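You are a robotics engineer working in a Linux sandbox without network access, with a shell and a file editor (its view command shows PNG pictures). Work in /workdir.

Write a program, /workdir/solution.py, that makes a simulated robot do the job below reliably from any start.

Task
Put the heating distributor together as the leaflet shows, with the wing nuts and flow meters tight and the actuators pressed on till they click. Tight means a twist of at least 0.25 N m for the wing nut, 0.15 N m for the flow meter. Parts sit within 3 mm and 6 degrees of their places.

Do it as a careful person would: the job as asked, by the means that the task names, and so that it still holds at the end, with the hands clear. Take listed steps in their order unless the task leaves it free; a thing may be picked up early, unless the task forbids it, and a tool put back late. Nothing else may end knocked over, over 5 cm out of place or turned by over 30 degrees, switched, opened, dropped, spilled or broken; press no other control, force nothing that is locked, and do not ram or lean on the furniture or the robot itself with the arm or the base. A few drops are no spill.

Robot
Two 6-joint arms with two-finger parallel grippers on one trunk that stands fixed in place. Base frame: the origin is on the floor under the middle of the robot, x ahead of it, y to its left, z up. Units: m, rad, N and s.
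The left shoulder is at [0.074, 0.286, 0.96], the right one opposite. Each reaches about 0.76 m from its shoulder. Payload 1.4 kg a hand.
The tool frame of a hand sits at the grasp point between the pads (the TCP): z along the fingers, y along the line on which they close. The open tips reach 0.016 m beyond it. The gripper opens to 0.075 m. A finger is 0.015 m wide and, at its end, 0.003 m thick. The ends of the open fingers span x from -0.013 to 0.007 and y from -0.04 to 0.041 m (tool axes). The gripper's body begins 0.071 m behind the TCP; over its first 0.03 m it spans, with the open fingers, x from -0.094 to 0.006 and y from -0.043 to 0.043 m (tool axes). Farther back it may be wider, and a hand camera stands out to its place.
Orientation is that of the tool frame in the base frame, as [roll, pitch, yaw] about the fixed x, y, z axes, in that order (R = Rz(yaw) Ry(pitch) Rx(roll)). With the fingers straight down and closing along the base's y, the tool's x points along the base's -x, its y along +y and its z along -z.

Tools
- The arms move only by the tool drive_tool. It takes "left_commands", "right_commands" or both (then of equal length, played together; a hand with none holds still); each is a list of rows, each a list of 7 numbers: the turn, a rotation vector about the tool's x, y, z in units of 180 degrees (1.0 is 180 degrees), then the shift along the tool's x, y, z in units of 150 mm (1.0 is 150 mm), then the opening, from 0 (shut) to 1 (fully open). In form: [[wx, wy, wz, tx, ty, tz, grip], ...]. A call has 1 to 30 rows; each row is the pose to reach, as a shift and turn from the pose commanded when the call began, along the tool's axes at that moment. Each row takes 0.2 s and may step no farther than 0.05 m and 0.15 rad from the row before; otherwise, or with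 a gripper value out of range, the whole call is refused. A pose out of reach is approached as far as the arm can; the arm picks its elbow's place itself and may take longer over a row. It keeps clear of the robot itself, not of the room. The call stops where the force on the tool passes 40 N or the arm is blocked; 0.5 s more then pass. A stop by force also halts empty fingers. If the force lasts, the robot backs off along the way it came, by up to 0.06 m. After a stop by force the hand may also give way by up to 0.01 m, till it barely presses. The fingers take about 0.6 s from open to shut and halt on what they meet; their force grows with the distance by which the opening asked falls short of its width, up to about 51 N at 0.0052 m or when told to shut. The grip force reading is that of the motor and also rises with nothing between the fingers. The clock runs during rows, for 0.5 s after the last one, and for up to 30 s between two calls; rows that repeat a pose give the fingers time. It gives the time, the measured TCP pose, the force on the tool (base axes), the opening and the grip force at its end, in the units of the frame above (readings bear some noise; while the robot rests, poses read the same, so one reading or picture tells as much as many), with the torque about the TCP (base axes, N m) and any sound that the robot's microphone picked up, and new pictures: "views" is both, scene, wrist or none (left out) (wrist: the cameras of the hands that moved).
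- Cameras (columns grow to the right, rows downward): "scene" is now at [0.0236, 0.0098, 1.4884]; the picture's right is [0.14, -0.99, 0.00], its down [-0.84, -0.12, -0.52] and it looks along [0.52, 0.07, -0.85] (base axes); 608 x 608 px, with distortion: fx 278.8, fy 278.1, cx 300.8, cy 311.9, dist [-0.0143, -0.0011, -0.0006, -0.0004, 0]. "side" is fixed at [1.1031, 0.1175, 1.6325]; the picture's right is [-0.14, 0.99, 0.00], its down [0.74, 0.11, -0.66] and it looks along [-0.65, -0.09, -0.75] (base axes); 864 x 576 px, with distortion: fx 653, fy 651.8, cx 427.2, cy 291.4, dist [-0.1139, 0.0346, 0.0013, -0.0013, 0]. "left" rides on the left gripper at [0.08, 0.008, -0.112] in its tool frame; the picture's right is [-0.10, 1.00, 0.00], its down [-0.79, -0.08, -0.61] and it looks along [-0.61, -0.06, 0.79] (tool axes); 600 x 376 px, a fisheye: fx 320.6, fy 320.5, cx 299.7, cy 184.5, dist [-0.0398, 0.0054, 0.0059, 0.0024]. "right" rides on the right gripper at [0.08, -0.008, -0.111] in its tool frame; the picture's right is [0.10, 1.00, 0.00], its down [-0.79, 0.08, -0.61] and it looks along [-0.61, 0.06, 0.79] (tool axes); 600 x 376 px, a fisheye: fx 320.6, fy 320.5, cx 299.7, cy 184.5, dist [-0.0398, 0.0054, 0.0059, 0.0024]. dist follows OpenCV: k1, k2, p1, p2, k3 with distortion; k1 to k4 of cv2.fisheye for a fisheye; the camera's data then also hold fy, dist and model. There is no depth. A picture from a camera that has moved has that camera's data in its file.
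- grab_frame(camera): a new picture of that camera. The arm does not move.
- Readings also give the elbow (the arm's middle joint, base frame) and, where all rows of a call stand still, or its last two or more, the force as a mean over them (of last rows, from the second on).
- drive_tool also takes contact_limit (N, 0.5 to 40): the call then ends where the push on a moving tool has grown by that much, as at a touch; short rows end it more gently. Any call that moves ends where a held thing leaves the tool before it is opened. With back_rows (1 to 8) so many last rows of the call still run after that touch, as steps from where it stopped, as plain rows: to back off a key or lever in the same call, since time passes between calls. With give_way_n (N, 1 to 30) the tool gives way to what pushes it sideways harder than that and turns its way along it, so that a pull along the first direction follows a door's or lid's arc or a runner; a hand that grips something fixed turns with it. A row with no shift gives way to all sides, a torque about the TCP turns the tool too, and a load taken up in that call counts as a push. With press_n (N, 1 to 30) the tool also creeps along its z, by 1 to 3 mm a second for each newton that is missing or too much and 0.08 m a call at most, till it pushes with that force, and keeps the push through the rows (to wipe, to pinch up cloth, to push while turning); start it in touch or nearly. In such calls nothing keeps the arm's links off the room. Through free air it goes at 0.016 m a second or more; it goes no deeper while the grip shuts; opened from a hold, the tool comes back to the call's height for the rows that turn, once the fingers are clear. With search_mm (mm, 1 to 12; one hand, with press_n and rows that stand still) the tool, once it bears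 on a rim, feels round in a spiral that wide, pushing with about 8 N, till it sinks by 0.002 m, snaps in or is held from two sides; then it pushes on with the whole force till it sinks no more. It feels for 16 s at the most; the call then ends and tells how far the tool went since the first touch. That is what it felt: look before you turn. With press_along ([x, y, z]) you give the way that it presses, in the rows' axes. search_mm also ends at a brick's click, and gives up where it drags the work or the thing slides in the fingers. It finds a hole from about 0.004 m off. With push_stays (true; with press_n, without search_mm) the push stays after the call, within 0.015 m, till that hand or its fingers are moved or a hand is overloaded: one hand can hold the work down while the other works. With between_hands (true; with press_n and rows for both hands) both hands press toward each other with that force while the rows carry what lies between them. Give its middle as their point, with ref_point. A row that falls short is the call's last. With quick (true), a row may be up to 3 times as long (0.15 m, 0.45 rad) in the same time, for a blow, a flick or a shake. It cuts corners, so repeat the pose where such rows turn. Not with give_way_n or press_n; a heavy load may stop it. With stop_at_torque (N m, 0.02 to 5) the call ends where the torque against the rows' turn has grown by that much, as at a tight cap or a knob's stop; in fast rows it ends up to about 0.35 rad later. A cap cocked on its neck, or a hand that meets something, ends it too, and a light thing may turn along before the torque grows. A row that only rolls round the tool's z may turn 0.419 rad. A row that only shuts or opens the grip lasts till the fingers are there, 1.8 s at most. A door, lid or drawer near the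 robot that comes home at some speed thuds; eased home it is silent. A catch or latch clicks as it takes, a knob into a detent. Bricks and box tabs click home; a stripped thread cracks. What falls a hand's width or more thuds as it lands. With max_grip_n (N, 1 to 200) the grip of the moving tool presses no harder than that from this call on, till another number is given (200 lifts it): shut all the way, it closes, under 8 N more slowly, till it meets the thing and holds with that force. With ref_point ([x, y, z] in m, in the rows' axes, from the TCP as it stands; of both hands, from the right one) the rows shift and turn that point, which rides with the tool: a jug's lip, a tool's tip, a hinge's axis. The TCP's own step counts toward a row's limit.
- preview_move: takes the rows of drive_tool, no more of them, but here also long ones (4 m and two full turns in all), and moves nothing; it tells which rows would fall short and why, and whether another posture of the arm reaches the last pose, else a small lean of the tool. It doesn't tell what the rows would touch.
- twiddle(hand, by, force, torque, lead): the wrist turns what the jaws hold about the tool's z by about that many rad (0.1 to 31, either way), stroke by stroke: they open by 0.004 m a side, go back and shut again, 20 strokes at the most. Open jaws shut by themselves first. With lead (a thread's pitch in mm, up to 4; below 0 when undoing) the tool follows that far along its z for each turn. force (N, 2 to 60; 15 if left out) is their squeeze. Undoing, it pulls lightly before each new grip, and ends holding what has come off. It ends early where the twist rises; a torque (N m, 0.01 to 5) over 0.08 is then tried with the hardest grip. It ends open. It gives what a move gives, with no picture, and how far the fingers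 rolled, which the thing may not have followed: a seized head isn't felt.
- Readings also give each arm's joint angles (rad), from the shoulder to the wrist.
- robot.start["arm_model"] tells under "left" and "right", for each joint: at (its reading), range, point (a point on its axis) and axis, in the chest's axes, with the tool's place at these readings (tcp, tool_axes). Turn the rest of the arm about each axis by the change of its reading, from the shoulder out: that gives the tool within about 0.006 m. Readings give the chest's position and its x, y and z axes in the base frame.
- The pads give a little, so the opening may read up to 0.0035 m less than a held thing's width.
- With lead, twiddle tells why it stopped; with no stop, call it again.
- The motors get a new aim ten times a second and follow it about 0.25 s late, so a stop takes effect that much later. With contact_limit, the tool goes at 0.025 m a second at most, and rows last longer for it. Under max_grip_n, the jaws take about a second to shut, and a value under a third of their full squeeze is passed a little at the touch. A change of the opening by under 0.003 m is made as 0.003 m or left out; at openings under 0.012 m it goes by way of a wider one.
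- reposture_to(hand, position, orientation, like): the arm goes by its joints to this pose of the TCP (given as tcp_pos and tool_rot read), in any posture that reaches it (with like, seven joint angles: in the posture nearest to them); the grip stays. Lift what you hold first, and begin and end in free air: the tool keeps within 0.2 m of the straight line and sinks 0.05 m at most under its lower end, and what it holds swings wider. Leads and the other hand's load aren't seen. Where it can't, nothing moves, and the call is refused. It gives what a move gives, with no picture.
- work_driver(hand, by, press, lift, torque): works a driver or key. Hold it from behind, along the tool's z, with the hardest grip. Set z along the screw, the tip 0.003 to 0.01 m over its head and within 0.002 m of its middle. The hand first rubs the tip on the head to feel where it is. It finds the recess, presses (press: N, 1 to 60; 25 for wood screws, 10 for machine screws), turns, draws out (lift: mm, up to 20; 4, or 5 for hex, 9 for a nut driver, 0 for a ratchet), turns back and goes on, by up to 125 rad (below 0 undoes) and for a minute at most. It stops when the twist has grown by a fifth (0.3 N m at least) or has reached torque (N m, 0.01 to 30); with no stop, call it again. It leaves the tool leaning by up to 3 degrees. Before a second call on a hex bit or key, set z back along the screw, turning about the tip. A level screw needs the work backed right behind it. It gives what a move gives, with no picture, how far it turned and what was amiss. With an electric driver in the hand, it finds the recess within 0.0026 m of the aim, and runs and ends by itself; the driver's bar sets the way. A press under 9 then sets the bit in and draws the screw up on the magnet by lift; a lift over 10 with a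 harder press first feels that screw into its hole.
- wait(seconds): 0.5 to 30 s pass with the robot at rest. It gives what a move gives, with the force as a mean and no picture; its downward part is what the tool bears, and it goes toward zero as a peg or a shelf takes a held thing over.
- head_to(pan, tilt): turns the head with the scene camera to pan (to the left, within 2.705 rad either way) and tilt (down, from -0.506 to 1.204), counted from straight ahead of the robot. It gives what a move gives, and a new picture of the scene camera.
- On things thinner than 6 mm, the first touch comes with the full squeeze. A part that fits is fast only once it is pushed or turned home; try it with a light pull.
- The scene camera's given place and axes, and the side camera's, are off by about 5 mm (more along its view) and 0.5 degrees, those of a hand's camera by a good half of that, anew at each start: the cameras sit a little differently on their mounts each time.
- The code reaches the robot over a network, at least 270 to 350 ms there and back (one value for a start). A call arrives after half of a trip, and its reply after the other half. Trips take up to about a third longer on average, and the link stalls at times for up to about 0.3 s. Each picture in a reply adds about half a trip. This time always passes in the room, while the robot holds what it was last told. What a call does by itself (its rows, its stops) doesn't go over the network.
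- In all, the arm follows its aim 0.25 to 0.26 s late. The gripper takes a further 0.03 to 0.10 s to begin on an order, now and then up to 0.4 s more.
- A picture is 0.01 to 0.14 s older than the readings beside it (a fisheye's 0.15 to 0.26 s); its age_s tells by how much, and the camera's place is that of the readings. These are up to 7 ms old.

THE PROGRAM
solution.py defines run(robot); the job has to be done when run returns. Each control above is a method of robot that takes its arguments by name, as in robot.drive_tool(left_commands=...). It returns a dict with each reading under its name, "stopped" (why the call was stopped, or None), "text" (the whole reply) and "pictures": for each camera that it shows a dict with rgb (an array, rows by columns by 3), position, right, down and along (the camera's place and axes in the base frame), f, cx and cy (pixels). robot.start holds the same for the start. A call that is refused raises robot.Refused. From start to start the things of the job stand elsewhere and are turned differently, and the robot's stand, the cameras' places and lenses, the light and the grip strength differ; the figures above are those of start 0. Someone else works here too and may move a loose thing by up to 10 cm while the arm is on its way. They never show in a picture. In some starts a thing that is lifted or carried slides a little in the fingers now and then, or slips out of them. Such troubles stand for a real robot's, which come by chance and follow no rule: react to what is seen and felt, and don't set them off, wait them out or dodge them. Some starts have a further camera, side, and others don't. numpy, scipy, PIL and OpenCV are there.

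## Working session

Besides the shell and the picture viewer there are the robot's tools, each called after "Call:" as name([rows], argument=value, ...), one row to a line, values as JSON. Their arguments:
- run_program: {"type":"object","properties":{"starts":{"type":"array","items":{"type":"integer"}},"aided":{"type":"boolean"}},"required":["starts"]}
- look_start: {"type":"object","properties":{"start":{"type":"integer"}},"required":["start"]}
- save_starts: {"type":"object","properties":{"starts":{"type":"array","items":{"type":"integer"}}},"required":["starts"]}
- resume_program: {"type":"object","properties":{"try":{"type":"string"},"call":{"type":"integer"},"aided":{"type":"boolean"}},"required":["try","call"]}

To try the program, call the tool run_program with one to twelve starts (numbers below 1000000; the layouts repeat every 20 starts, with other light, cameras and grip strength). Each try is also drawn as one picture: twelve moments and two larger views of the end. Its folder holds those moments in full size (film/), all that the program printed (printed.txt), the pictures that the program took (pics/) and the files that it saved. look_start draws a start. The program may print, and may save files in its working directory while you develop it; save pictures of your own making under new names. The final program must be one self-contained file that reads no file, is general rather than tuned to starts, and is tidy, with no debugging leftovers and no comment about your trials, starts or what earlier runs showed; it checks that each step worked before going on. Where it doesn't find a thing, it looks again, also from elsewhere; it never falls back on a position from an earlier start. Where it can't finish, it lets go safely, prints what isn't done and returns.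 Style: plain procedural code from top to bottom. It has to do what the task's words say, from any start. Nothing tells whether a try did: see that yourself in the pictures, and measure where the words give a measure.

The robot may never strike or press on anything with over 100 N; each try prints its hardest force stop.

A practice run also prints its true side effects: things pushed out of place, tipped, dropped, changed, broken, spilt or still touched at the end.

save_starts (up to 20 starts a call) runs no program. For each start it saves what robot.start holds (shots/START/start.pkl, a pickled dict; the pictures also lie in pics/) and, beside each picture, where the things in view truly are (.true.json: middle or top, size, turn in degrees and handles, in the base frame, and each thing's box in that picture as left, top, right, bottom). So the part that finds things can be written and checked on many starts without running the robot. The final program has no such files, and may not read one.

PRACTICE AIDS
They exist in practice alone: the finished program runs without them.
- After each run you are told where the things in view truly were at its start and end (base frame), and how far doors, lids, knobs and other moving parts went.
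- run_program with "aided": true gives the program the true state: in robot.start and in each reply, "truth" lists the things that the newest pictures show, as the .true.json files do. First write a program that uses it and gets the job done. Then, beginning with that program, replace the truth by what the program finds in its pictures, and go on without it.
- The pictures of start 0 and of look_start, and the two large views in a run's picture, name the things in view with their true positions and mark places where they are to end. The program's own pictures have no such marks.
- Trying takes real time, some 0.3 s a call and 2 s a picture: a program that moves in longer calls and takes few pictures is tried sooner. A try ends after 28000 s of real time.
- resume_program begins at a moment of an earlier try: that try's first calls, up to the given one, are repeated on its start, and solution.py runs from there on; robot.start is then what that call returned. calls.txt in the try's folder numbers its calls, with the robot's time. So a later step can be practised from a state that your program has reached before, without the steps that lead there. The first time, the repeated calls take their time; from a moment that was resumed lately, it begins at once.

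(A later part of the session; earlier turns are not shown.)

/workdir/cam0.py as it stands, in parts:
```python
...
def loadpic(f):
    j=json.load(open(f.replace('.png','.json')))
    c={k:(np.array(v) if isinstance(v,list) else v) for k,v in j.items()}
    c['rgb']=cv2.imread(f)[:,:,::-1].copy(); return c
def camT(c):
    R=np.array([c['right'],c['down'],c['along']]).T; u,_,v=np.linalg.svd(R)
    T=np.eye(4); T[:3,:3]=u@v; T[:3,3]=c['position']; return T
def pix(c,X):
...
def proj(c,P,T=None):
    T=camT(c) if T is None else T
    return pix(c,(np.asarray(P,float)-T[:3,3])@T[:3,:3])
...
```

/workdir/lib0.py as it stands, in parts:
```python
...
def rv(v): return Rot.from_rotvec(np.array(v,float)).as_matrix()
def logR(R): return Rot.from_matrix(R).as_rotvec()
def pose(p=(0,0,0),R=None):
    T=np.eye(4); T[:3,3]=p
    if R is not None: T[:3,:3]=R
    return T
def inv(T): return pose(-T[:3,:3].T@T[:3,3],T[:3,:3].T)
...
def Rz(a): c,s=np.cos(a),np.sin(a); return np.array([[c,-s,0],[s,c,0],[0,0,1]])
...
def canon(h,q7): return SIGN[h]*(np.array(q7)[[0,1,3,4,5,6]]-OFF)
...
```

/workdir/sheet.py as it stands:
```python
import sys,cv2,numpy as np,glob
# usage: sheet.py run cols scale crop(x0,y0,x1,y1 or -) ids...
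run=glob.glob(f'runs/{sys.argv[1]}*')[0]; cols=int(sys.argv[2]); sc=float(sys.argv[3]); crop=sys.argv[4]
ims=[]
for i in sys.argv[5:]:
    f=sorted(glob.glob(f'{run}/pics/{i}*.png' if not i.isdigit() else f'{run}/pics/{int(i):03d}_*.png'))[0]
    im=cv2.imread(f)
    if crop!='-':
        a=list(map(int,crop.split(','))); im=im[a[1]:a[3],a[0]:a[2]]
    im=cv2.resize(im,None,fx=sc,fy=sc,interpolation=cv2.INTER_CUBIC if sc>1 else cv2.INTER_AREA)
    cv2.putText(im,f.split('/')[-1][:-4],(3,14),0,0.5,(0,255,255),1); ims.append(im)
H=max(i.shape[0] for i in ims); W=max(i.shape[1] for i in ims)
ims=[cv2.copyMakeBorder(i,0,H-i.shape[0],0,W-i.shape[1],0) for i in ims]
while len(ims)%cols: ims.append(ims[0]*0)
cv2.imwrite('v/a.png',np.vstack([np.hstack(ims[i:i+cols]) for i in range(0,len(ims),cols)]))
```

View /workdir/v/b.png

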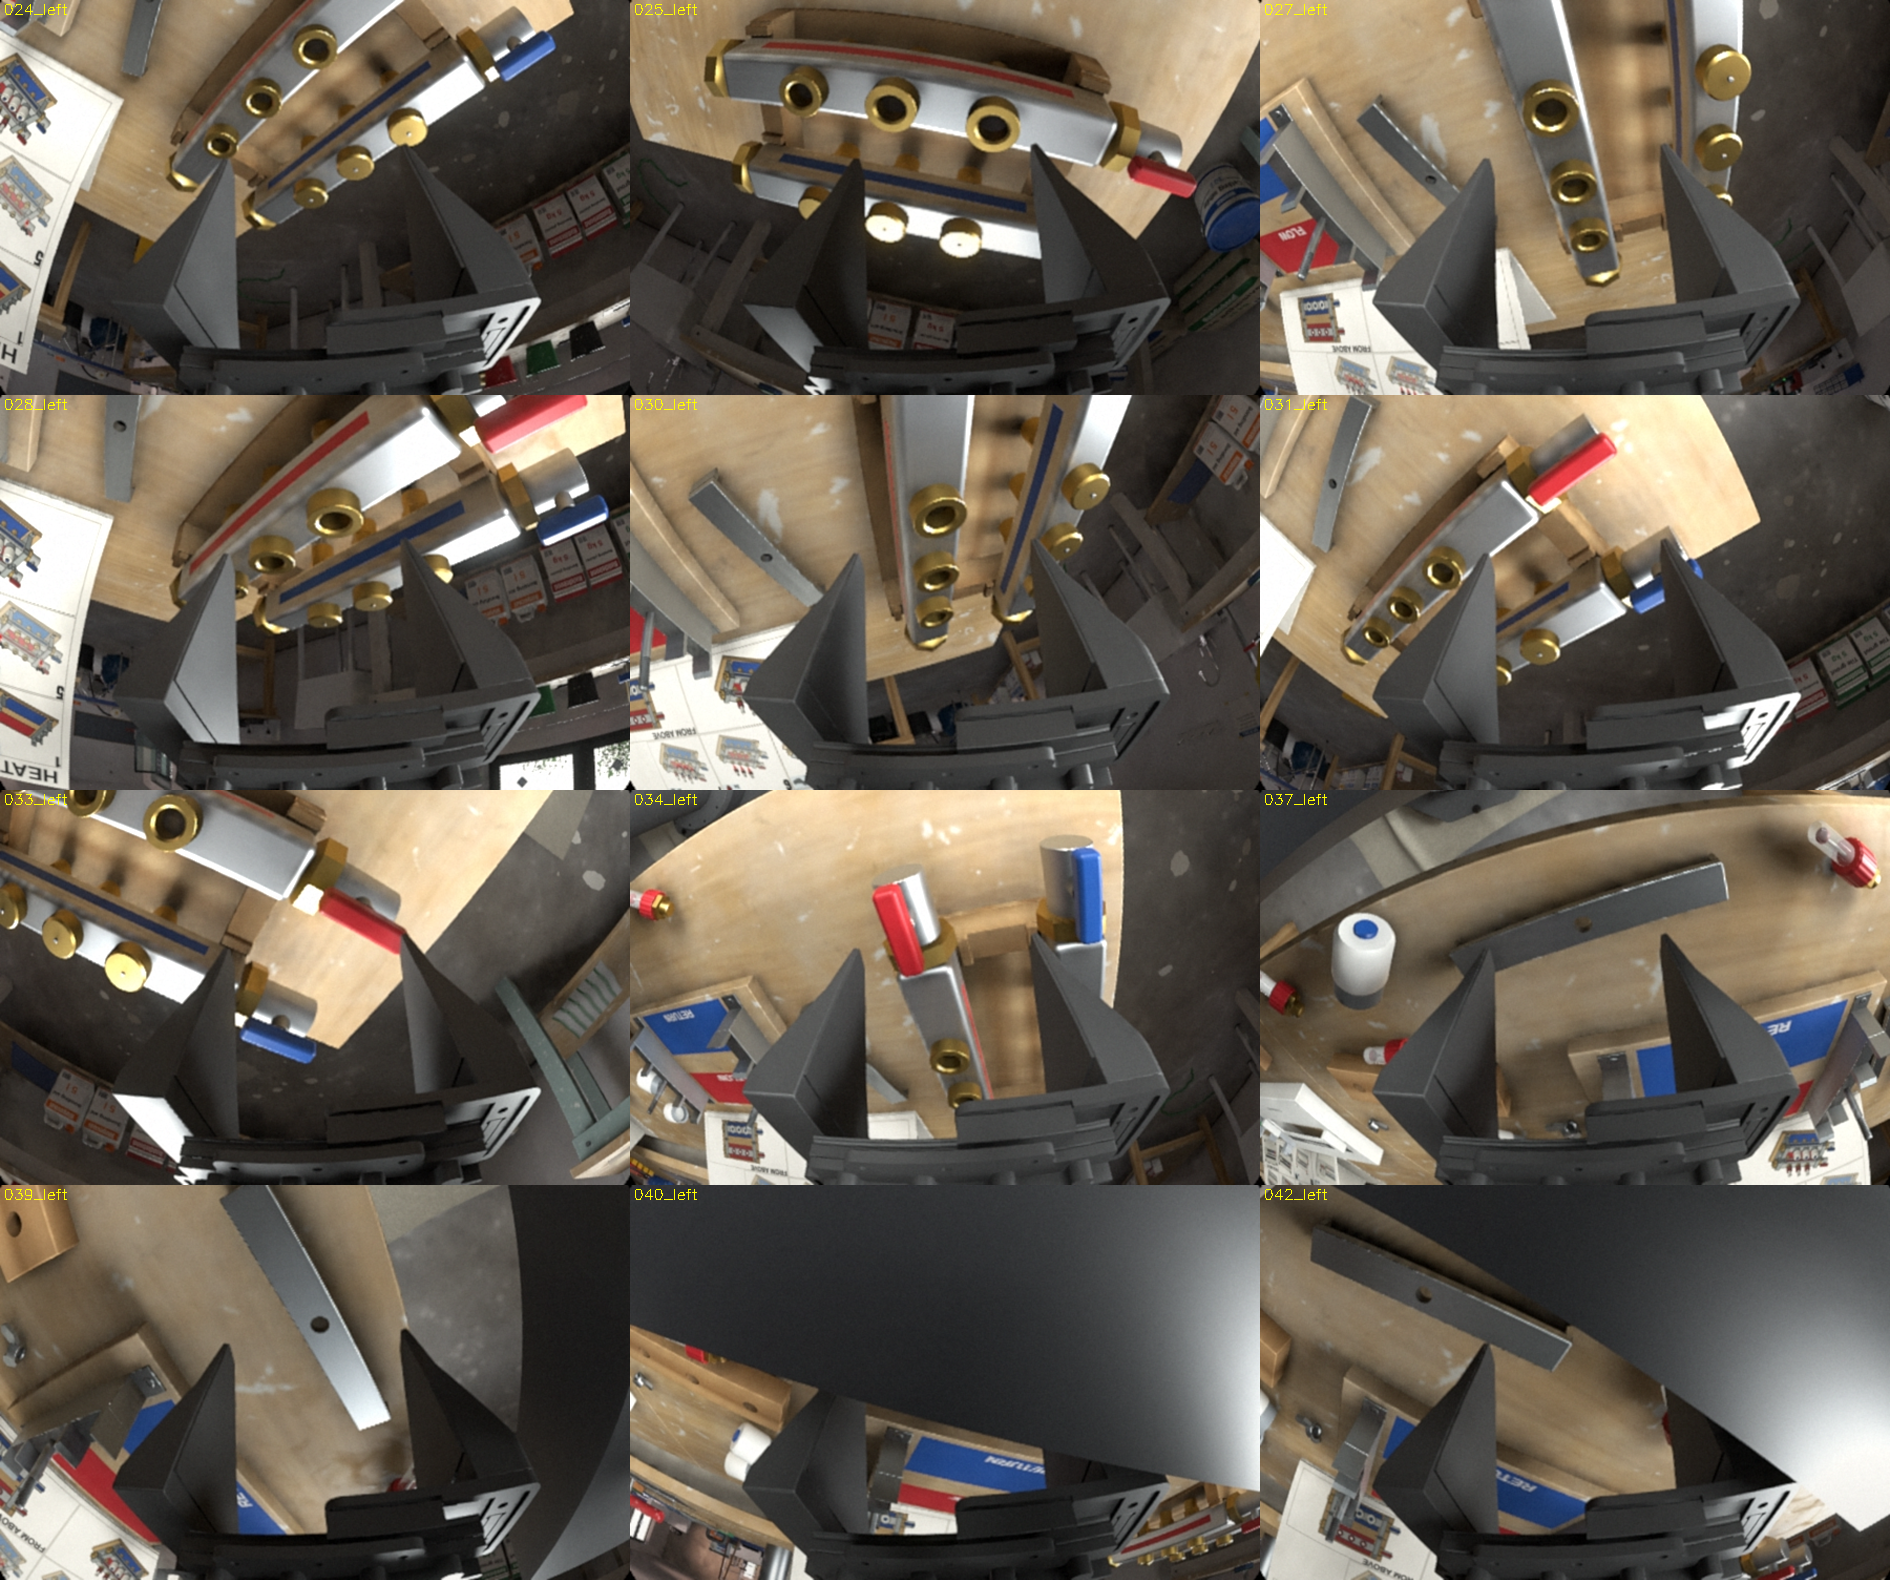

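View /workdir/v/a.png

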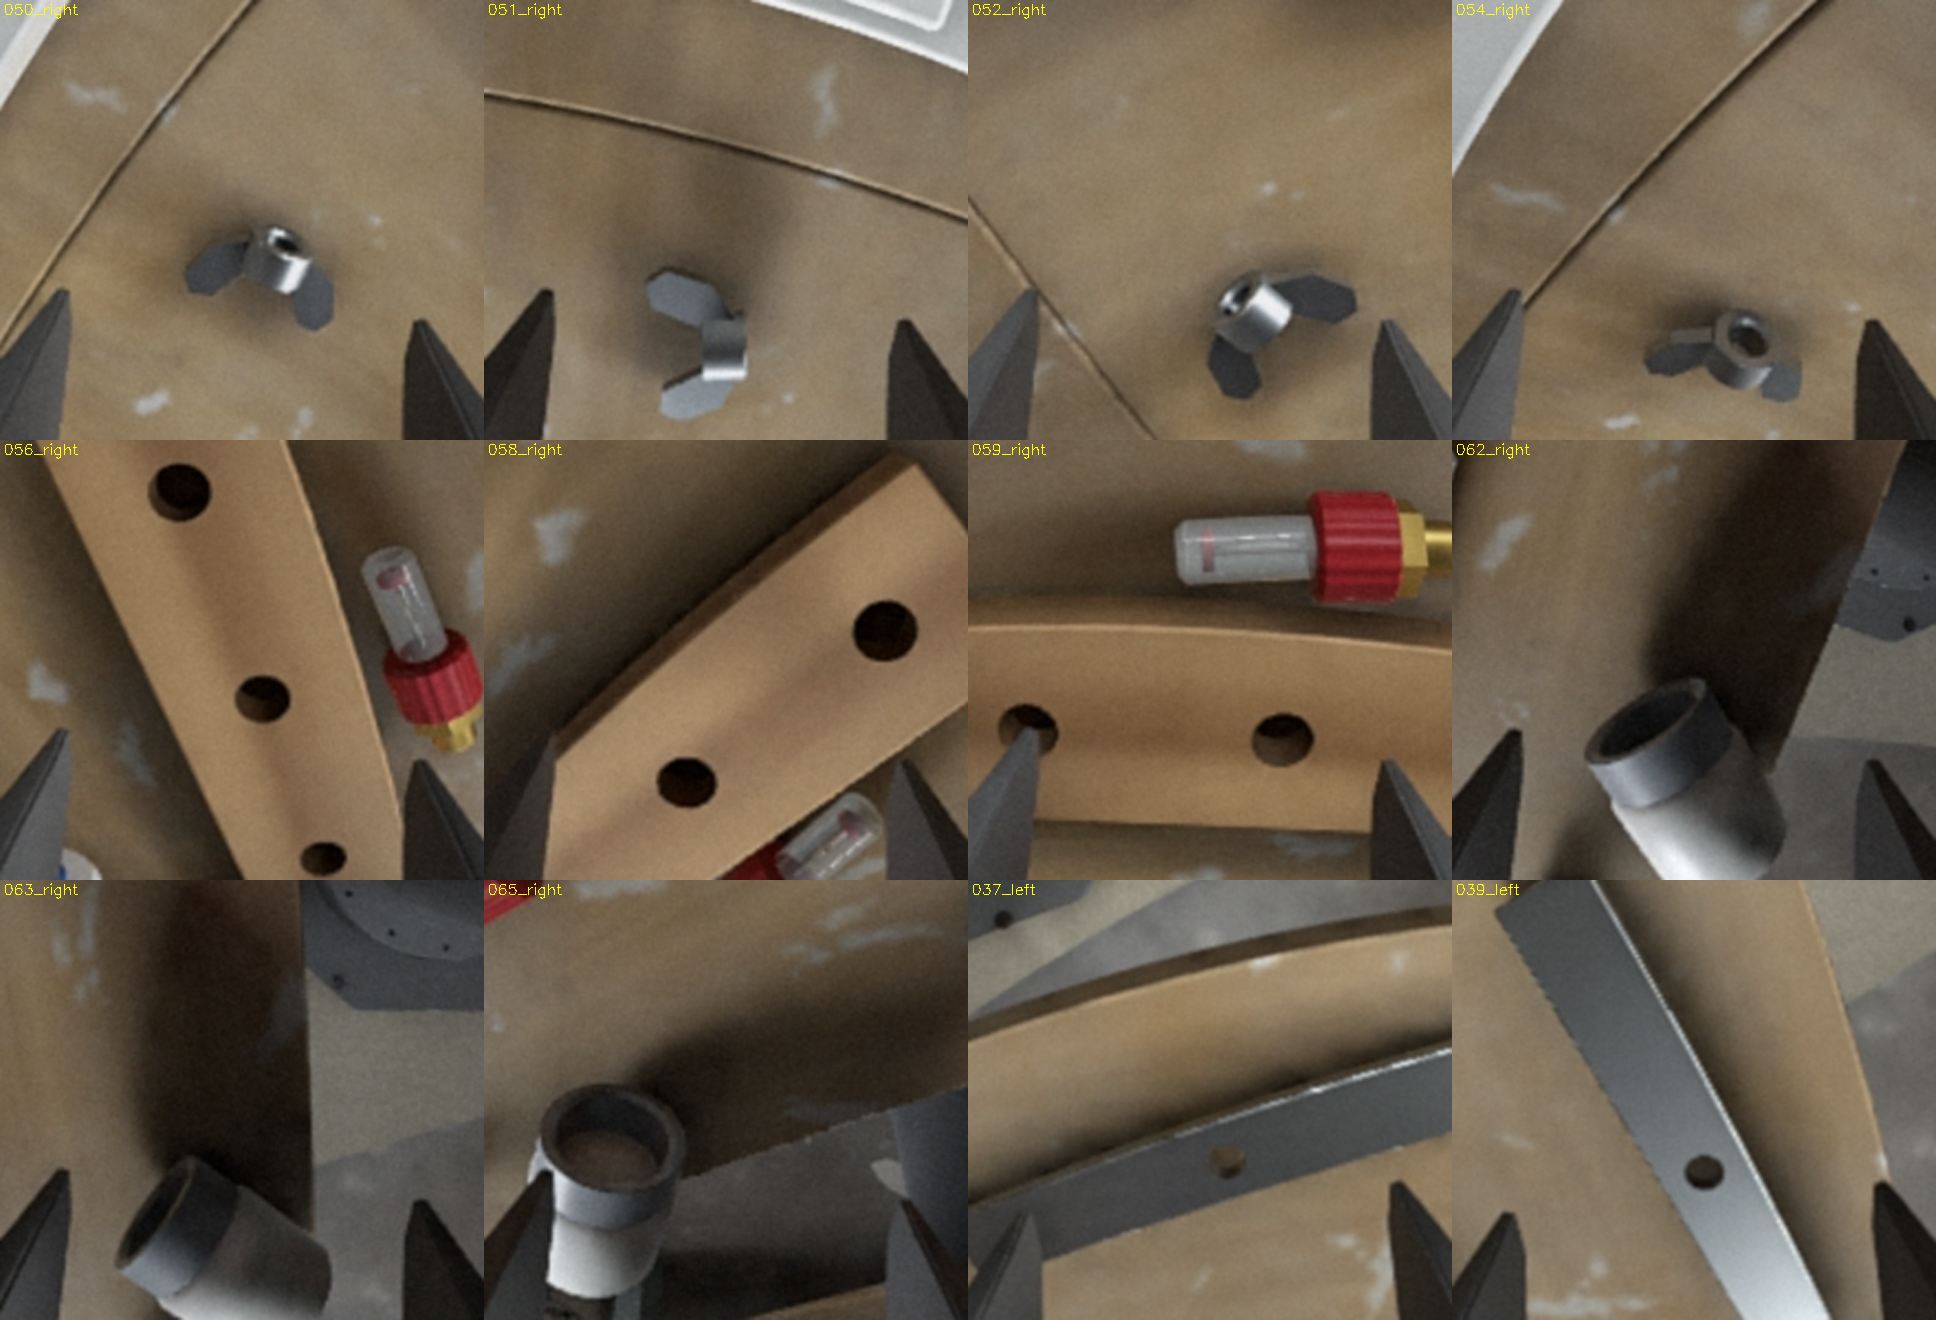

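```bash
cd /workdir
cat > pan.py <<'E'
from cam0 import *
from lib0 import pose,Rz,inv
import glob
def truth(s):
    th={}
    for f in sorted(glob.glob(f'shots/{s}/pics/*.true.json')):
        for t in json.load(open(f))['things']: th[(t['name'],tuple(t['centre']))]=t
    return list(th.values())
def ortho(c,T,ext,res,Tc=None):
    xs=np.arange(ext[0],ext[1],res); ys=np.arange(ext[3],ext[2],-res)
    X,Y=np.meshgrid(xs,ys); P=np.stack([X,Y,0*X],-1)@T[:3,:3].T+T[:3,3]
    uv=proj(c,P,Tc).astype(np.float32)
    return cv2.remap(c['rgb'],uv[...,0],uv[...,1],cv2.INTER_CUBIC)
if __name__=='__main__':
  for z in (0.752,):
    out=[]
    for s in range(20):
        t=[t for t in truth(s) if 'stand' in t['name']][0]
        T=pose([t['centre'][0],t['centre'][1],z],Rz(np.radians(t['yaw'])))
        c=loadpic(f'shots/{s}/pics/000_side.png')
        o=ortho(c,T,(-.16,.16,-.13,.13),0.0005).astype(float)+1
        red=(o[...,0]-o[...,1])/(o[...,0]+o[...,1])>0.4; blue=(o[...,2]-o[...,0])/(o[...,2]+o[...,0])>0.2
        row=[]
        for m in (red,blue):
            n,l,st,_=cv2.connectedComponentsWithStats(m.astype(np.uint8)); k=1+np.argmax(st[1:,4]); m=l==k
            ys,xs=np.nonzero(m)
            x0=np.median([xs[ys==y].min() for y in np.unique(ys)]); x1=np.median([xs[ys==y].max() for y in np.unique(ys)])
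            y0=np.median([ys[xs==x].min() for x in np.unique(xs)]); y1=np.median([ys[xs==x].max() for x in np.unique(xs)])
            row+=[-160+x0*.5-.25,-160+x1*.5+.25,130-y1*.5-.25,130-y0*.5+.25]
        r=np.array(row); print(s,r.round(1),'len',r[1]-r[0],r[5]-r[4],'wid',r[3]-r[2],r[7]-r[6],'gap',r[2]-r[7]); out.append(r)
    print(np.median(out,0))
E
python3 pan.py
```

```text
0 [ -89.8   85.2    5.2   74.8  -90.8   86.8 -107.8  -35.2] len 175.0 177.5 wid 69.5 72.5 gap 40.5
1 [-44.2 102.2  23.8  94.8 -48.2 101.8 -88.8 -17.2] len 146.5 150.0 wid 71.0 71.5 gap 41.0
2 [-94.2  78.2  31.2  98.8 -95.2  81.2 -81.2 -10.2] len 172.5 176.5 wid 67.5 71.0 gap 41.5
3 [-77.8  93.8  13.2  82.8 -79.2  93.2 -97.8 -28.2] len 171.5 172.5 wid 69.5 69.5 gap 41.5
4 [-92.2  59.8  16.2  83.2 -94.2  73.8 -95.2 -26.8] len 152.0 168.0 wid 67.0 68.5 gap 43.0
5 [-72.   97.8  16.8  86.8 -73.8  99.2 -94.8 -23.8] len 169.75 173.0 wid 70.0 71.0 gap 40.5
6 [-64.2  90.8  22.2  89.8 -66.8  92.2 -89.2 -18.8] len 155.0 159.0 wid 67.5 70.5 gap 41.0
7 [-60.8  96.8  22.8  93.2 -64.8  96.2 -88.8 -17.8] len 157.5 161.0 wid 70.5 71.0 gap 40.5
8 [-81.8  88.8  22.2  87.2 -80.8  89.8 -90.8 -20.8] len 170.5 170.5 wid 65.0 70.0 gap 43.0
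9 [-89.8  84.2  24.2  93.2 -90.8  84.8 -86.8 -15.8] len 174.0 175.5 wid 69.0 71.0 gap 40.0
10 [-94.2  41.8  15.2  85.2 -95.8  43.8 -96.2 -25.2] len 136.0 139.5 wid 70.0 71.0 gap 40.5
11 [-75.2  92.2  12.8  83.2 -76.2  93.2 -98.8 -26.8] len 167.5 169.5 wid 70.5 72.0 gap 39.5
12 [-82.8  90.2  30.2  97.2 -84.2  91.8 -82.2 -12.2] len 173.0 176.0 wid 67.0 70.0 gap 42.5
13 [-81.2  89.2  22.2  89.8 -77.2  91.2 -90.2 -19.2] len 170.5 168.5 wid 67.5 71.0 gap 41.5
14 [-57.2  92.2  26.2  93.2 -61.2  94.2 -88.8 -16.8] len 149.5 155.5 wid 67.0 72.0 gap 43.0
15 [-64.5  95.8  22.8  92.2 -69.2  95.8 -88.2 -17.8] len 160.25 165.0 wid 69.5 70.5 gap 40.5
16 [-83.8  90.2  21.2  91.2 -84.8  91.2 -90.8 -19.2] len 174.0 176.0 wid 70.0 71.5 gap 40.5
17 [-59.2  94.2  22.2  90.8 -60.8  96.8 -90.2 -19.2] len 153.5 157.5 wid 68.5 71.0 gap 41.5
18 [-104.8   52.2   34.2  104.2 -103.8   55.8  -77.8   -7.2] len 157.0 159.5 wid 70.0 70.5 gap 41.5
19 [-76.2  89.8  23.8  93.2 -77.8  90.2 -88.2 -17.8] len 166.0 168.0 wid 69.5 70.5 gap 41.5
[-79.5   90.25  22.25  91.   -78.5   91.5  -89.75 -19.  ]
```

```bash
cd /workdir; cat > vis0.py <<'E'
from lib0 import *
from cam0 import *
from scipy.spatial import ConvexHull
STUFF=['wood','steel','brass','red','blue','white','grey','hole','glass','hand']
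WOOD,STEEL,BRASS,RED,BLUE,WHITE,GREY,HOLE,GLASS,HAND=range(10)
# log(R/G), log(B/G), log(G): mean and spread
MEAN=np.array([[.21,-.33,4.9],[0,0,4.6],[.2,-.8,4.8],[1.3,.25,3.8],[-.7,.6,4.3],[0,0,5.2],[-.03,.06,4.5],[.15,-.25,3.4],[.03,-.03,4.8],[0,0,4.0]])
SPREAD=np.array([[.05,.08,.4],[.06,.1,.8],[.08,.22,.6],[.35,.2,.5],[.25,.2,.5],[.04,.06,.35],[.05,.08,.5],[.2,.3,.4],[.07,.1,.4],[.05,.05,.5]])
def solid(verts,stuff,T=None,pitch=0.003):
    v=np.array(verts,float)
    if T is not None: v=v@T[:3,:3].T+T[:3,3]
    hull=ConvexHull(v); eq=hull.equations; rows=[]
    for i,(tri,nbs) in enumerate(zip(hull.simplices,hull.neighbors)):
        for k,j in enumerate(nbs):
            if j>i and eq[i,:3]@eq[j,:3]<0.99999:
                a,b=v[np.delete(tri,k)]; L=np.linalg.norm(b-a); n=max(1,int(L/pitch+0.5))
                if L>0.0008: rows+=[np.r_[a+(b-a)*(m+.5)/n,(b-a)/L,eq[i,:3],eq[j,:3]] for m in range(n)]
    return dict(verts=v,planes=eq[np.unique(eq.round(5)+0.0,axis=0,return_index=True)[1]],edges=np.array(rows),stuff=stuff)
def box(x,y,z,stuff,T=None,pitch=0.003): return solid([(a,b,c) for a in x for b in y for c in z],stuff,T,pitch)
def rod(rings,stuff,T=None,n=20,phase=0.0,pitch=0.002):
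    a=phase+np.arange(n)*2*np.pi/n; grow=1 if n<10 else 2/(1+np.cos(np.pi/n))
    return solid([(grow*r*np.cos(t),grow*r*np.sin(t),z) for r,z in rings for t in a],stuff,T,pitch)
def model(solids):
    m=dict(planes=np.vstack([s['planes'] for s in solids]),first=np.cumsum([0]+[len(s['planes']) for s in solids[:-1]]),
           stuff=np.array([s['stuff'] for s in solids]),edges=np.vstack([s['edges'] for s in solids]),
           edge_stuff=np.concatenate([[s['stuff']]*len(s['edges']) for s in solids]),verts=np.vstack([s['verts'] for s in solids]),solids=solids)
    m['edge_solid']=np.concatenate([[i]*len(s['edges']) for i,s in enumerate(solids)])
    return m
def cast(scene,origin,dirs):
    best=np.full(len(dirs),np.inf); stuff=np.full(len(dirs),WOOD)
    for m,T in scene:
        o=(origin-T[:3,3])@T[:3,:3]; D=dirs@T[:3,:3]
        den=D@m['planes'][:,:3].T; den[den==0]=1e-12
        t=-(m['planes'][:,:3]@o+m['planes'][:,3])/den
        enter=np.maximum.reduceat(np.where(den<0,t,-np.inf),m['first'],axis=1)
        leave=np.minimum.reduceat(np.where(den>0,t,np.inf),m['first'],axis=1)
        enter[(enter>leave)|(enter<0)]=np.inf
        k=enter.argmin(1); t=enter[np.arange(len(k)),k]; hit=t<best
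        best[hit]=t[hit]; stuff[hit]=m['stuff'][k[hit]]
    return best,stuff
def unit(v): return v/np.linalg.norm(v,axis=-1,keepdims=True)
def outline(c,Tc,m,T,others=(),same=False):
    """visible edge samples: index, stuff inside, stuff outside, outward direction (model frame)"""
    o=(Tc[:3,3]-T[:3,3])@T[:3,:3]; E=m['edges']; v=E[:,:3]-o
    f1=(v*E[:,6:9]).sum(1)<0; f2=(v*E[:,9:12]).sum(1)<0
    keep=(f1!=f2)|(same&f1&f2&((E[:,6:9]*E[:,9:12]).sum(1)<0.7))
    X=(E[:,:3]@T[:3,:3].T+T[:3,3]-Tc[:3,3])@Tc[:3,:3]; uv=pix(c,X); H,W=c['rgb'].shape[:2]
    keep&=(X[:,2]>0.3*np.linalg.norm(X,axis=1))&(uv[:,0]>4)&(uv[:,0]<W-5)&(uv[:,1]>4)&(uv[:,1]<H-5)
    i=np.nonzero(keep)[0]
    if len(i)==0: return i,i,i,np.zeros((0,3))
    d=unit(v[i]); dist=np.linalg.norm(v[i],axis=1); out=unit(np.cross(d,E[i,3:6])); out*=np.sign((out*(E[i,6:9]+E[i,9:12])).sum(1)+1e-9)[:,None]
    scene=[(m,T)]+list(others); px=1/c['f']
    t,s=cast(scene,Tc[:3,3],unit(np.vstack([d-0.05*px*out,d-1.5*px*out,d+1.5*px*out]))@T[:3,:3].T); t=t.reshape(3,-1); s=s.reshape(3,-1)
    ok=(t[0]>dist-0.002)&(s[0]==m['edge_stuff'][i])&(t[2]>dist-0.004)&(s[1]!=HAND)
    if not same: ok&=(s[1]!=s[2])&(s[1]==s[0])
    return i[ok],s[1][ok],s[2][ok],out[ok]
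def chroma(rgb):
    L=np.log(rgb+10.0); return np.stack([L[...,0]-L[...,1],L[...,2]-L[...,1],L[...,1]],-1)
def measure(c,Tc,m,T,seen,reach):
    i,inner,outer,out=seen; P=m['edges'][i,:3]; tan=m['edges'][i,3:6]
    A=inv(Tc)@T; X=P@A[:3,:3].T+A[:3,3]; uv=pix(c,X)
    G=np.stack([(pix(c,X+1e-5*A[:3,k])-uv)/1e-5 for k in range(3)],-1)
    t=unit(np.einsum('nij,nj->ni',G,tan)); n=np.stack([t[:,1],-t[:,0]],-1); n*=np.sign(np.einsum('ni,nij,nj->n',n,G,out))[:,None]
    g=np.einsum('ni,nij->nj',n,G); J=np.hstack([g,np.cross(P,g)])
    if 'soft' not in c: c['soft']=cv2.GaussianBlur(c['rgb'].astype(np.float32),(0,0),0.6)
    s=np.arange(-reach-2,reach+2.1,0.5); prof=0
    for side in (-1,0,1):
        q=(uv[:,None]+s[None,:,None]*n[:,None]+side*t[:,None]).astype(np.float32)
        prof=prof+cv2.remap(c['soft'],q[...,0],q[...,1],cv2.INTER_LINEAR,borderMode=cv2.BORDER_REPLICATE)/3
    F=chroma(prof); gap=MEAN[inner]-MEAN[outer]; w=gap/(SPREAD[inner]**2+SPREAD[outer]**2+1e-9); w/=(w*gap).sum(1,keepdims=True)+1e-9
    match=np.einsum('nsk,nk->ns',F[:,:-8]-F[:,8:],w); match[inner==outer]=0.4
    slope=np.linalg.norm(prof[:,5:-3]-prof[:,3:-5],axis=2); s=s[4:-4]
    peak=np.zeros(slope.shape,bool); peak[:,1:-1]=(slope[:,1:-1]>=slope[:,:-2])&(slope[:,1:-1]>slope[:,2:])
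    good=np.clip((match-0.15)/0.4,0,1)*slope/(slope+8)*peak
    k=np.clip((good*np.exp(-0.5*(s/reach)**2)).argmax(1),1,len(s)-2); r=np.arange(len(k))
    a,b,d=slope[r,k-1],slope[r,k],slope[r,k+1]
    off=s[k]+0.5*np.clip(0.5*(a-d)/np.minimum(a-2*b+d,-1e-6),-1,1)
    return J,off,good[r,k],uv,n
def twist(T): return np.r_[T[:3,3],logR(T[:3,:3])]
def step(x): return pose(x[:3],rv(x[3:]))
def fit(views,m,T0,sigma,reaches=(12,8,5,3,2,2),same=False):
    """views: (picture, camera pose, other things). sigma: prior spread in the model's axes"""
    T=T0.copy(); prior=np.diag(1/np.array(sigma,float)**2) if np.ndim(sigma)==1 else np.linalg.inv(sigma)
    for reach in reaches:
        parts=[]
        for c,Tc,others in views:
            seen=outline(c,Tc,m,T,others,same and reach<=2)
            if len(seen[0]): parts.append(measure(c,Tc,m,T,seen,reach))
        if not parts: return T,0,0,prior
        J,off,good=(np.concatenate([p[k] for p in parts]) for k in range(3))
        x=np.zeros(6); e=twist(inv(T0)@T)
        for scale in np.geomspace(reach,max(0.5,reach/5),6):
            w=good/(1+((off-J@x)/scale)**2)**2/max(1.0,reach/3)**2
            H=J.T@(J*w[:,None])+prior; x=np.linalg.solve(H,J.T@(w*off)-prior@e)
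        T=T@step(x)
    hits=(np.abs(off-J@x)<1.0)&(good>0.2)
    return T,hits.mean(),hits.sum(),H
def draw(c,Tc,scene,scale=2,same=True,crop=None):
    im=cv2.resize(c['rgb'][:,:,::-1],None,fx=scale,fy=scale,interpolation=cv2.INTER_CUBIC)
    for k,(m,T) in enumerate(scene):
        i,*_=outline(c,Tc,m,T,[s for j,s in enumerate(scene) if j!=k and s[0] is not m],same)
        if m['stuff'][0]==HAND:
            i=np.arange(len(m['edges']))
        for u,v in proj(c,m['edges'][i,:3]@T[:3,:3].T+T[:3,3],Tc):
            cv2.circle(im,(int(((u+.5)*scale-.5)*16),int(((v+.5)*scale-.5)*16)),12,(0,255,0),-1,cv2.LINE_AA,4)
    if crop is not None: im=im[int(crop[1]*scale):int(crop[3]*scale),int(crop[0]*scale):int(crop[2]*scale)]
    return im
def grid(ims,cols,f='v/a.png'):
    H=max(i.shape[0] for i in ims); W=max(i.shape[1] for i in ims)
    ims=[cv2.copyMakeBorder(i,0,H-i.shape[0],0,W-i.shape[1],0) for i in ims]
    while len(ims)%cols: ims.append(ims[0]*0)
    cv2.imwrite(f,np.vstack([np.hstack(ims[i:i+cols]) for i in range(0,len(ims),cols)]))
def logpics(run):
    import glob
    L=pickle.load(open(glob.glob(f'runs/{run}*/log.pkl')[0],'rb')); out=[]
    for e in L:
        r=e['r']; h=e['h']
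        if h in r.get('pictures',{}):
            c=r['pictures'][h]; c['h']=h; c['tag']=e['tag']; c['r']=r; c['cmd']=e['cmd']
            c['q']=canon(h,r[h+'_joint angles']); c['tool']=pose(r[h+'_tcp_pos'],Rot.from_euler('xyz',r[h+'_tool_rot']).as_matrix()); out.append(c)
    return out
E
cat > g1.py <<'E'
from vis0 import *
def stand(L=0.088,a=0.020,b=0.090,t=0.012):
    S=[box((-.135,.135),(-.098,.098),(0,t),WOOD),box((-L,L),(a,b),(t,t+.0004),RED),box((-L,L),(-b,-a),(t,t+.0004),BLUE)]
    for s in (-1,1):
        S+=[box((s*.092,s*.112),(-.085,.085),(t,.05),HAND)]
    return model(S)
if __name__=='__main__':
    P=logpics('004'); m=stand(); T0=pose([0.44,0.36,0.74],Rz(-np.pi/2)); ims=[]
    for k,c in enumerate(P[:14]):
        Tc=camT(c); T,q,n,H=fit([(c,Tc,[])],m,T0,[.02]*3+[.06]*3,(24,20,16,12,8,5,3,2,2))
        Tt=T0@inv(T)@Tc; tool=Tt@inv(Tc)@c['tool']
        print(k,'q%.2f'%q,n,'tcp err',((tool[:3,3]-c['tool'][:3,3])*1000).round(1),'rot',np.degrees(logR(tool[:3,:3]@c['tool'][:3,:3].T)).round(2),'sd',(np.sqrt(np.diag(np.linalg.inv(H)))*1000).round(1))
        ims.append(draw(c,Tc,[(m,T)],1.05,False))
    grid(ims[:9],3)
E
time python3 g1.py
```

```text
0 q0.76 192 tcp err [ 2.   2.3 -8.2] rot [-0.38 -1.    3.26] sd [0.2 0.2 0.4 4.4 7.4 2.5]
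1 q0.84 207 tcp err [ 0.4  0.2 -5.5] rot [-1.13 -0.6   3.09] sd [0.2 0.3 0.5 3.8 6.1 3.1]
2 q0.90 228 tcp err [-3.4 -0.8 -7.3] rot [-1.98  0.33  2.78] sd [0.2 0.3 0.2 2.1 3.5 2.3]
3 q0.73 176 tcp err [ 7.8  7.5 -9. ] rot [-0.71  0.15  2.56] sd [0.5 0.1 0.3 5.8 7.5 2.2]
4 q0.76 192 tcp err [ -2.9  -2.  -10.2] rot [-0.79 -1.84  4.36] sd [0.4 0.2 0.3 5.8 6.9 2.6]
5 q0.90 210 tcp err [16.2  1.   8.8] rot [0.24 5.57 2.99] sd [ 0.2  0.6  2.  14.8  8.3  3. ]
6 q0.88 101 tcp err [-1.5  4.5 -9.3] rot [ 0.31 -2.38  2.13] sd [ 0.2  0.3  1.   7.2 15.1  2.9]
7 q0.67 178 tcp err [  2.6  -1.8 -10.2] rot [-0.71 -0.11  4.19] sd [0.9 0.1 0.3 5.6 5.9 2.1]
8 q0.92 168 tcp err [ 4.2  0.8 -3.2] rot [-1.42 -0.18  2.43] sd [0.4 0.6 0.7 4.4 5.8 5.5]
9 q0.73 177 tcp err [ 4.2 -1.3 -8.3] rot [-0.72 -1.57  3.21] sd [0.2 0.2 0.6 4.4 5.1 2.1]
10 q0.65 171 tcp err [ 6.4  1.1 -9.4] rot [0.24 0.25 3.48] sd [ 1.6  0.2  0.5  6.8 13.9  3.3]
11 q0.87 98 tcp err [ -5.8  -1.  -11.4] rot [-0.89 -2.34  4.64] sd [ 0.2  0.3  1.5  7.5 24.   3.2]
12 q0.75 174 tcp err [ 0.6 -1.  -5.2] rot [-1.73 -0.5   2.15] sd [0.2 0.4 0.5 3.  4.  3.2]
13 q0.00 0 tcp err [-0.  0.  0.] rot [ 0. -0. -0.] sd [20. 20. 20. 60. 60. 60.]
real	0m1.188s
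user	0m1.052s
sys	0m0.227s
```

```bash
cd /workdir; cat > g2.py <<'E'
from g1 import *
from pan import ortho
P=logpics('004'); T0=pose([0.44,0.36,0.74],Rz(-np.pi/2))
def cost(L,a,b,ks=(0,1,2,3,4,7,9,10,12)):
    m=stand(L,a,b); tot=[]
    for k in ks:
        c=P[k]; Tc=camT(c)
        if 'T' not in c: c['T']=fit([(c,Tc,[])],m,T0,[.02]*3+[.06]*3,(24,20,16,12,8,5,3,2,2))[0]
        T=fit([(c,Tc,[])],m,c['T'],[.02]*3+[.06]*3,(4,3,2,2))[0]
        J,off,good,_,_=measure(c,Tc,m,T,outline(c,Tc,m,T),3); tot.append(np.minimum(off[good>.3]**2,1))
    return np.sqrt(np.concatenate(tot).mean())
from scipy.optimize import minimize
r=minimize(lambda x:cost(x[0]/1e3,(55-x[1])/1e3,(55+x[1])/1e3),[88,35],method='Nelder-Mead',options=dict(initial_simplex=[[88,35],[89,35],[88,36]],xatol=.05,fatol=1e-3)); print(r.x,r.fun)
m=stand(r.x[0]/1e3,(55-r.x[1])/1e3,(55+r.x[1])/1e3); ims=[]
for k in (0,3,4,10):
    c=P[k]; Tc=camT(c); T=fit([(c,Tc,[])],m,c['T'],[.02]*3+[.06]*3,(4,3,2,2))[0]
    ims.append(draw(c,Tc,[(m,T)],2.4,False,(110,0,510,220)))
grid(ims,2)
E
time python3 g2.py
```

```text
[87.7019 35.7301] 0.14855343452966274
real	0m5.217s
user	0m5.236s
sys	0m0.148s
```

View /workdir/v/a.png

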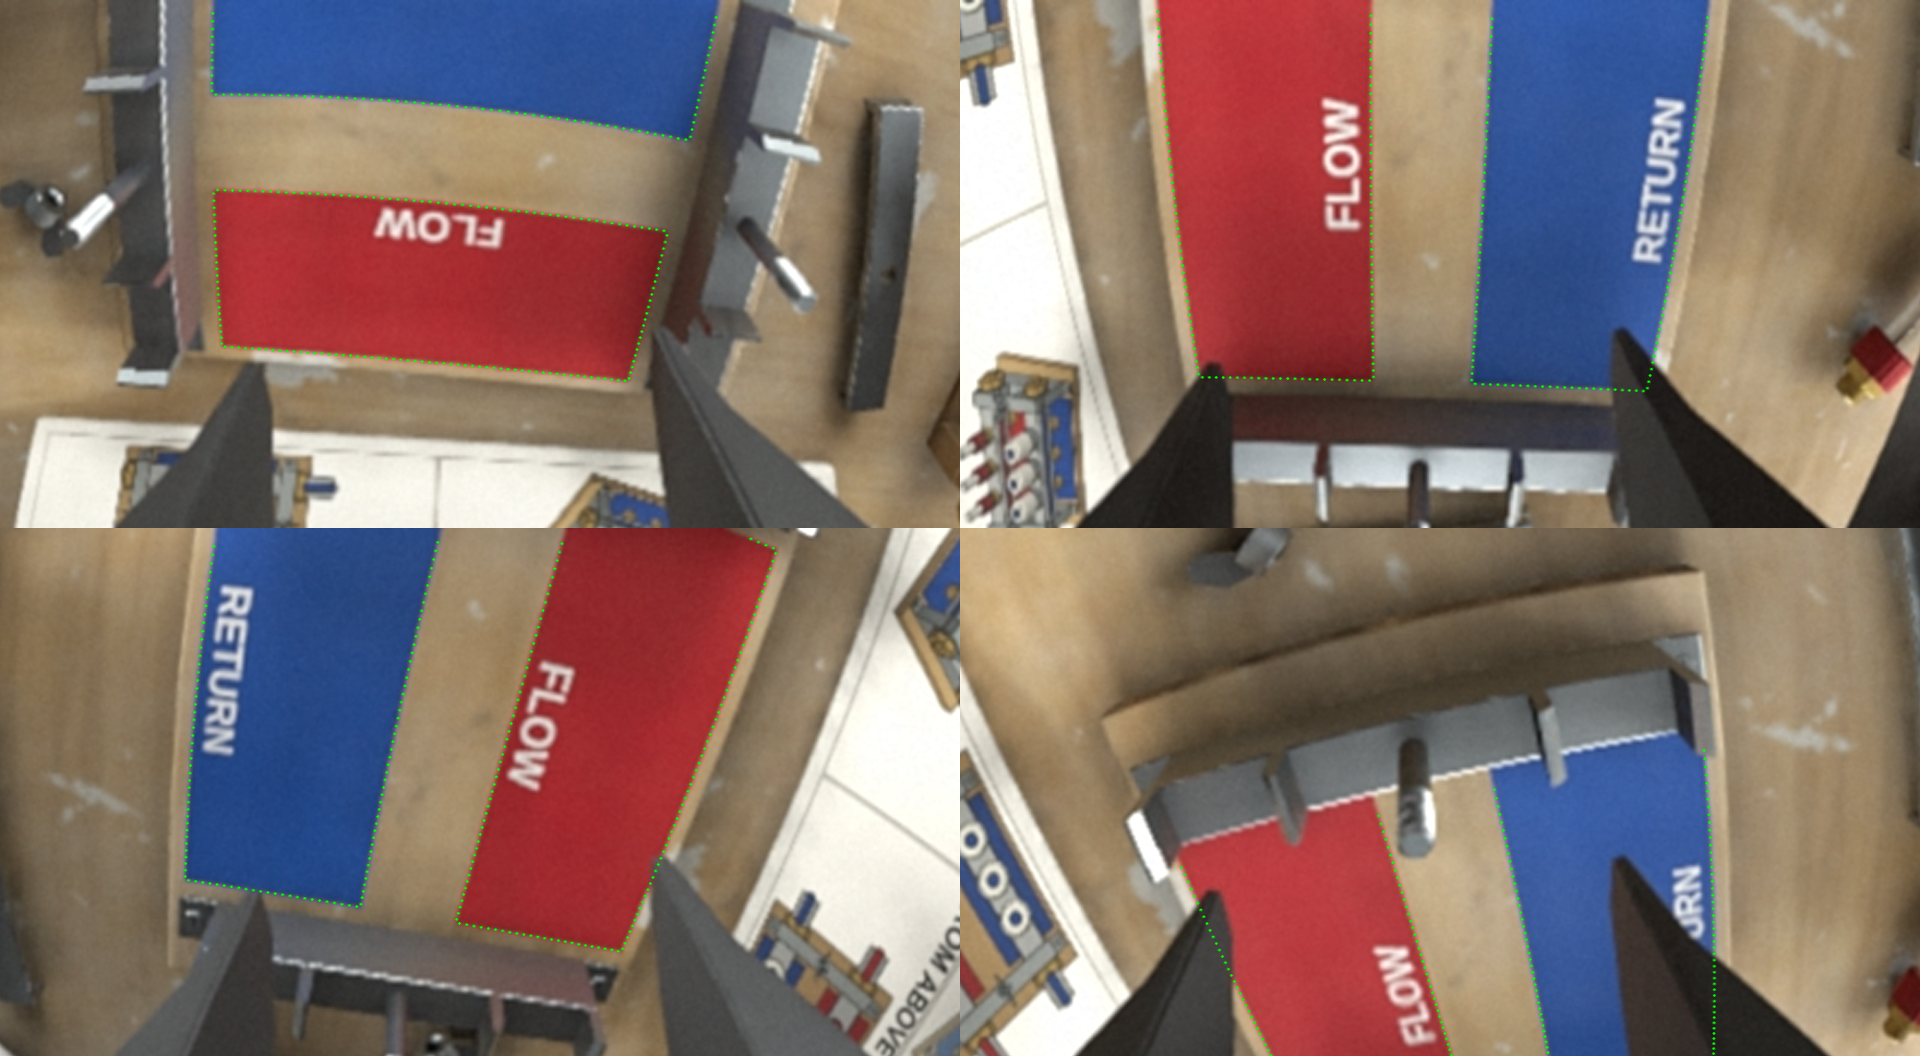

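```bash
cd /workdir; python3 - <<'E'
s=open('vis0.py').read()
s=s.replace("c['soft']=cv2.GaussianBlur(c['rgb'].astype(np.float32),(0,0),0.6)","c['soft']=cv2.GaussianBlur((c['rgb'].astype(np.float32)/255)**2.2,(0,0),0.6)")
s=s.replace("    F=chroma(prof);","    shown=255*prof**(1/2.2); F=chroma(shown);")
s=s.replace("*slope/(slope+8)*peak","*sharp/(sharp+8)*peak")
s=s.replace("s=s[4:-4]\n","s=s[4:-4]; sharp=np.linalg.norm(shown[:,5:-3]-shown[:,3:-5],axis=2)\n")
open('vis0.py','w').write(s)
E
python3 g2.py; sed -i 's/a=0.020,b=0.090/a=0.019,b=0.091/' g1.py; python3 g1.py
```

```text
[88.1723 36.027 ] 0.162940836626201
0 q1.00 253 tcp err [ 2.6  2.5 -9.1] rot [-0.44 -1.13  3.23] sd [0.2 0.2 0.4 4.3 7.2 2.4]
1 q1.00 248 tcp err [ 0.9  0.6 -6.6] rot [-1.24 -0.77  3.06] sd [0.2 0.3 0.5 3.8 5.8 3.1]
2 q1.00 255 tcp err [-2.3 -0.4 -7.9] rot [-2.08  0.3   2.74] sd [0.2 0.3 0.2 2.2 3.2 2.4]
3 q0.94 230 tcp err [ 3.7  5.5 -6.8] rot [-0.7  -1.23  2.5 ] sd [0.5 0.1 0.3 4.4 7.7 1.9]
4 q0.98 252 tcp err [-1.9  0.5 -8.1] rot [-0.94 -1.46  4.23] sd [0.4 0.1 0.3 3.7 6.  1.8]
5 q1.00 235 tcp err [ 4.5  2.5 -8.2] rot [-0.31 -1.53  2.81] sd [0.2 0.4 1.  7.2 5.8 2.4]
6 q1.00 118 tcp err [ 2.2  5.2 -8.1] rot [-0.32 -0.94  2.49] sd [ 0.2  0.2  0.9  6.4 14.3  2.8]
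7 q0.82 218 tcp err [-1.1  0.8 -9.4] rot [-0.69 -1.48  4.23] sd [0.8 0.1 0.3 3.6 6.1 2. ]
8 q1.00 187 tcp err [ 2.9  1.5 -5.8] rot [-1.67 -1.33  2.18] sd [0.3 0.5 0.6 3.9 4.8 4.2]
9 q0.97 239 tcp err [ 4.8 -0.8 -8.5] rot [-0.87 -1.66  3.18] sd [0.2 0.3 0.6 4.3 5.1 2.1]
10 q0.81 217 tcp err [ 3.   3.5 -7.5] rot [-0.67 -0.59  2.73] sd [ 1.3  0.1  0.5  5.1 10.4  2.4]
11 q1.00 116 tcp err [-2.7 -0.3 -9.3] rot [-0.76 -1.04  4.28] sd [ 0.2  0.2  1.4  6.4 23.   3. ]
12 q1.00 233 tcp err [ 1.7 -0.7 -5.9] rot [-1.73 -0.58  2.16] sd [0.2 0.5 0.5 3.2 4.  3.4]
13 q0.00 0 tcp err [ 0. -0.  0.] rot [ 0.  0. -0.] sd [20. 20. 20. 60. 60. 60.]
```

```bash
cd /workdir; cat > g3.py <<'E'
from g1 import *
P=logpics('004'); T0=pose([0.44,0.36,0.74],Rz(-np.pi/2)); m=stand()
for c in P[:13]:
    T=fit([(c,camT(c),[])],m,T0,[.02]*3+[.06]*3,(24,20,16,12,8,5,3,2,2))[0]; c['Ts']=inv(T)@camT(c)
def rect(c,Tc,o,u,v,ur,vr,res=0.00025,tick=0.01):
    us=np.arange(ur[0],ur[1],res); vs=np.arange(vr[1],vr[0],-res); U,V=np.meshgrid(us,vs)
    X=np.array(o)+U[...,None]*np.array(u)+V[...,None]*np.array(v); uv=proj(c,X,Tc).astype(np.float32)
    im=cv2.remap((255*(c['rgb'][:,:,::-1]/255)**0.75).astype(np.uint8),uv[...,0],uv[...,1],cv2.INTER_CUBIC)
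    for a in np.arange(np.ceil(ur[0]/tick),ur[1]/tick):
        x=int(round((a*tick-ur[0])/res)); cv2.putText(im,'%d'%round(a*tick*1000),(x-8,10),0,0.33,(0,255,255),1)
        for b in np.arange(np.ceil(vr[0]/tick),vr[1]/tick):
            y=int(round((vr[1]-b*tick)/res)); cv2.circle(im,(x,y),1,(0,255,0),-1)
    for b in np.arange(np.ceil(vr[0]/tick),vr[1]/tick):
        cv2.putText(im,'%d'%round(b*tick*1000),(0,int(round((vr[1]-b*tick)/res))+4),0,0.33,(0,255,255),1)
    return im
if __name__=='__main__':
    ims=[rect(P[k],P[k]['Ts'],(x,0,0),(0,1,0),(0,0,1),(-.11,.11),(0,.125)) for k,x in ((3,-.095),(4,.095),(6,-.095),(11,.095))]
    ims+=[rect(P[k],P[k]['Ts'],(0,0,.052),(0,1,0),(1,0,0),(-.11,.11),vr) for k,vr in ((7,(-.14,-.06)),(10,(.06,.14)))]
    grid(ims,2)
E
python3 g3.py
```

```text
(no output)
```

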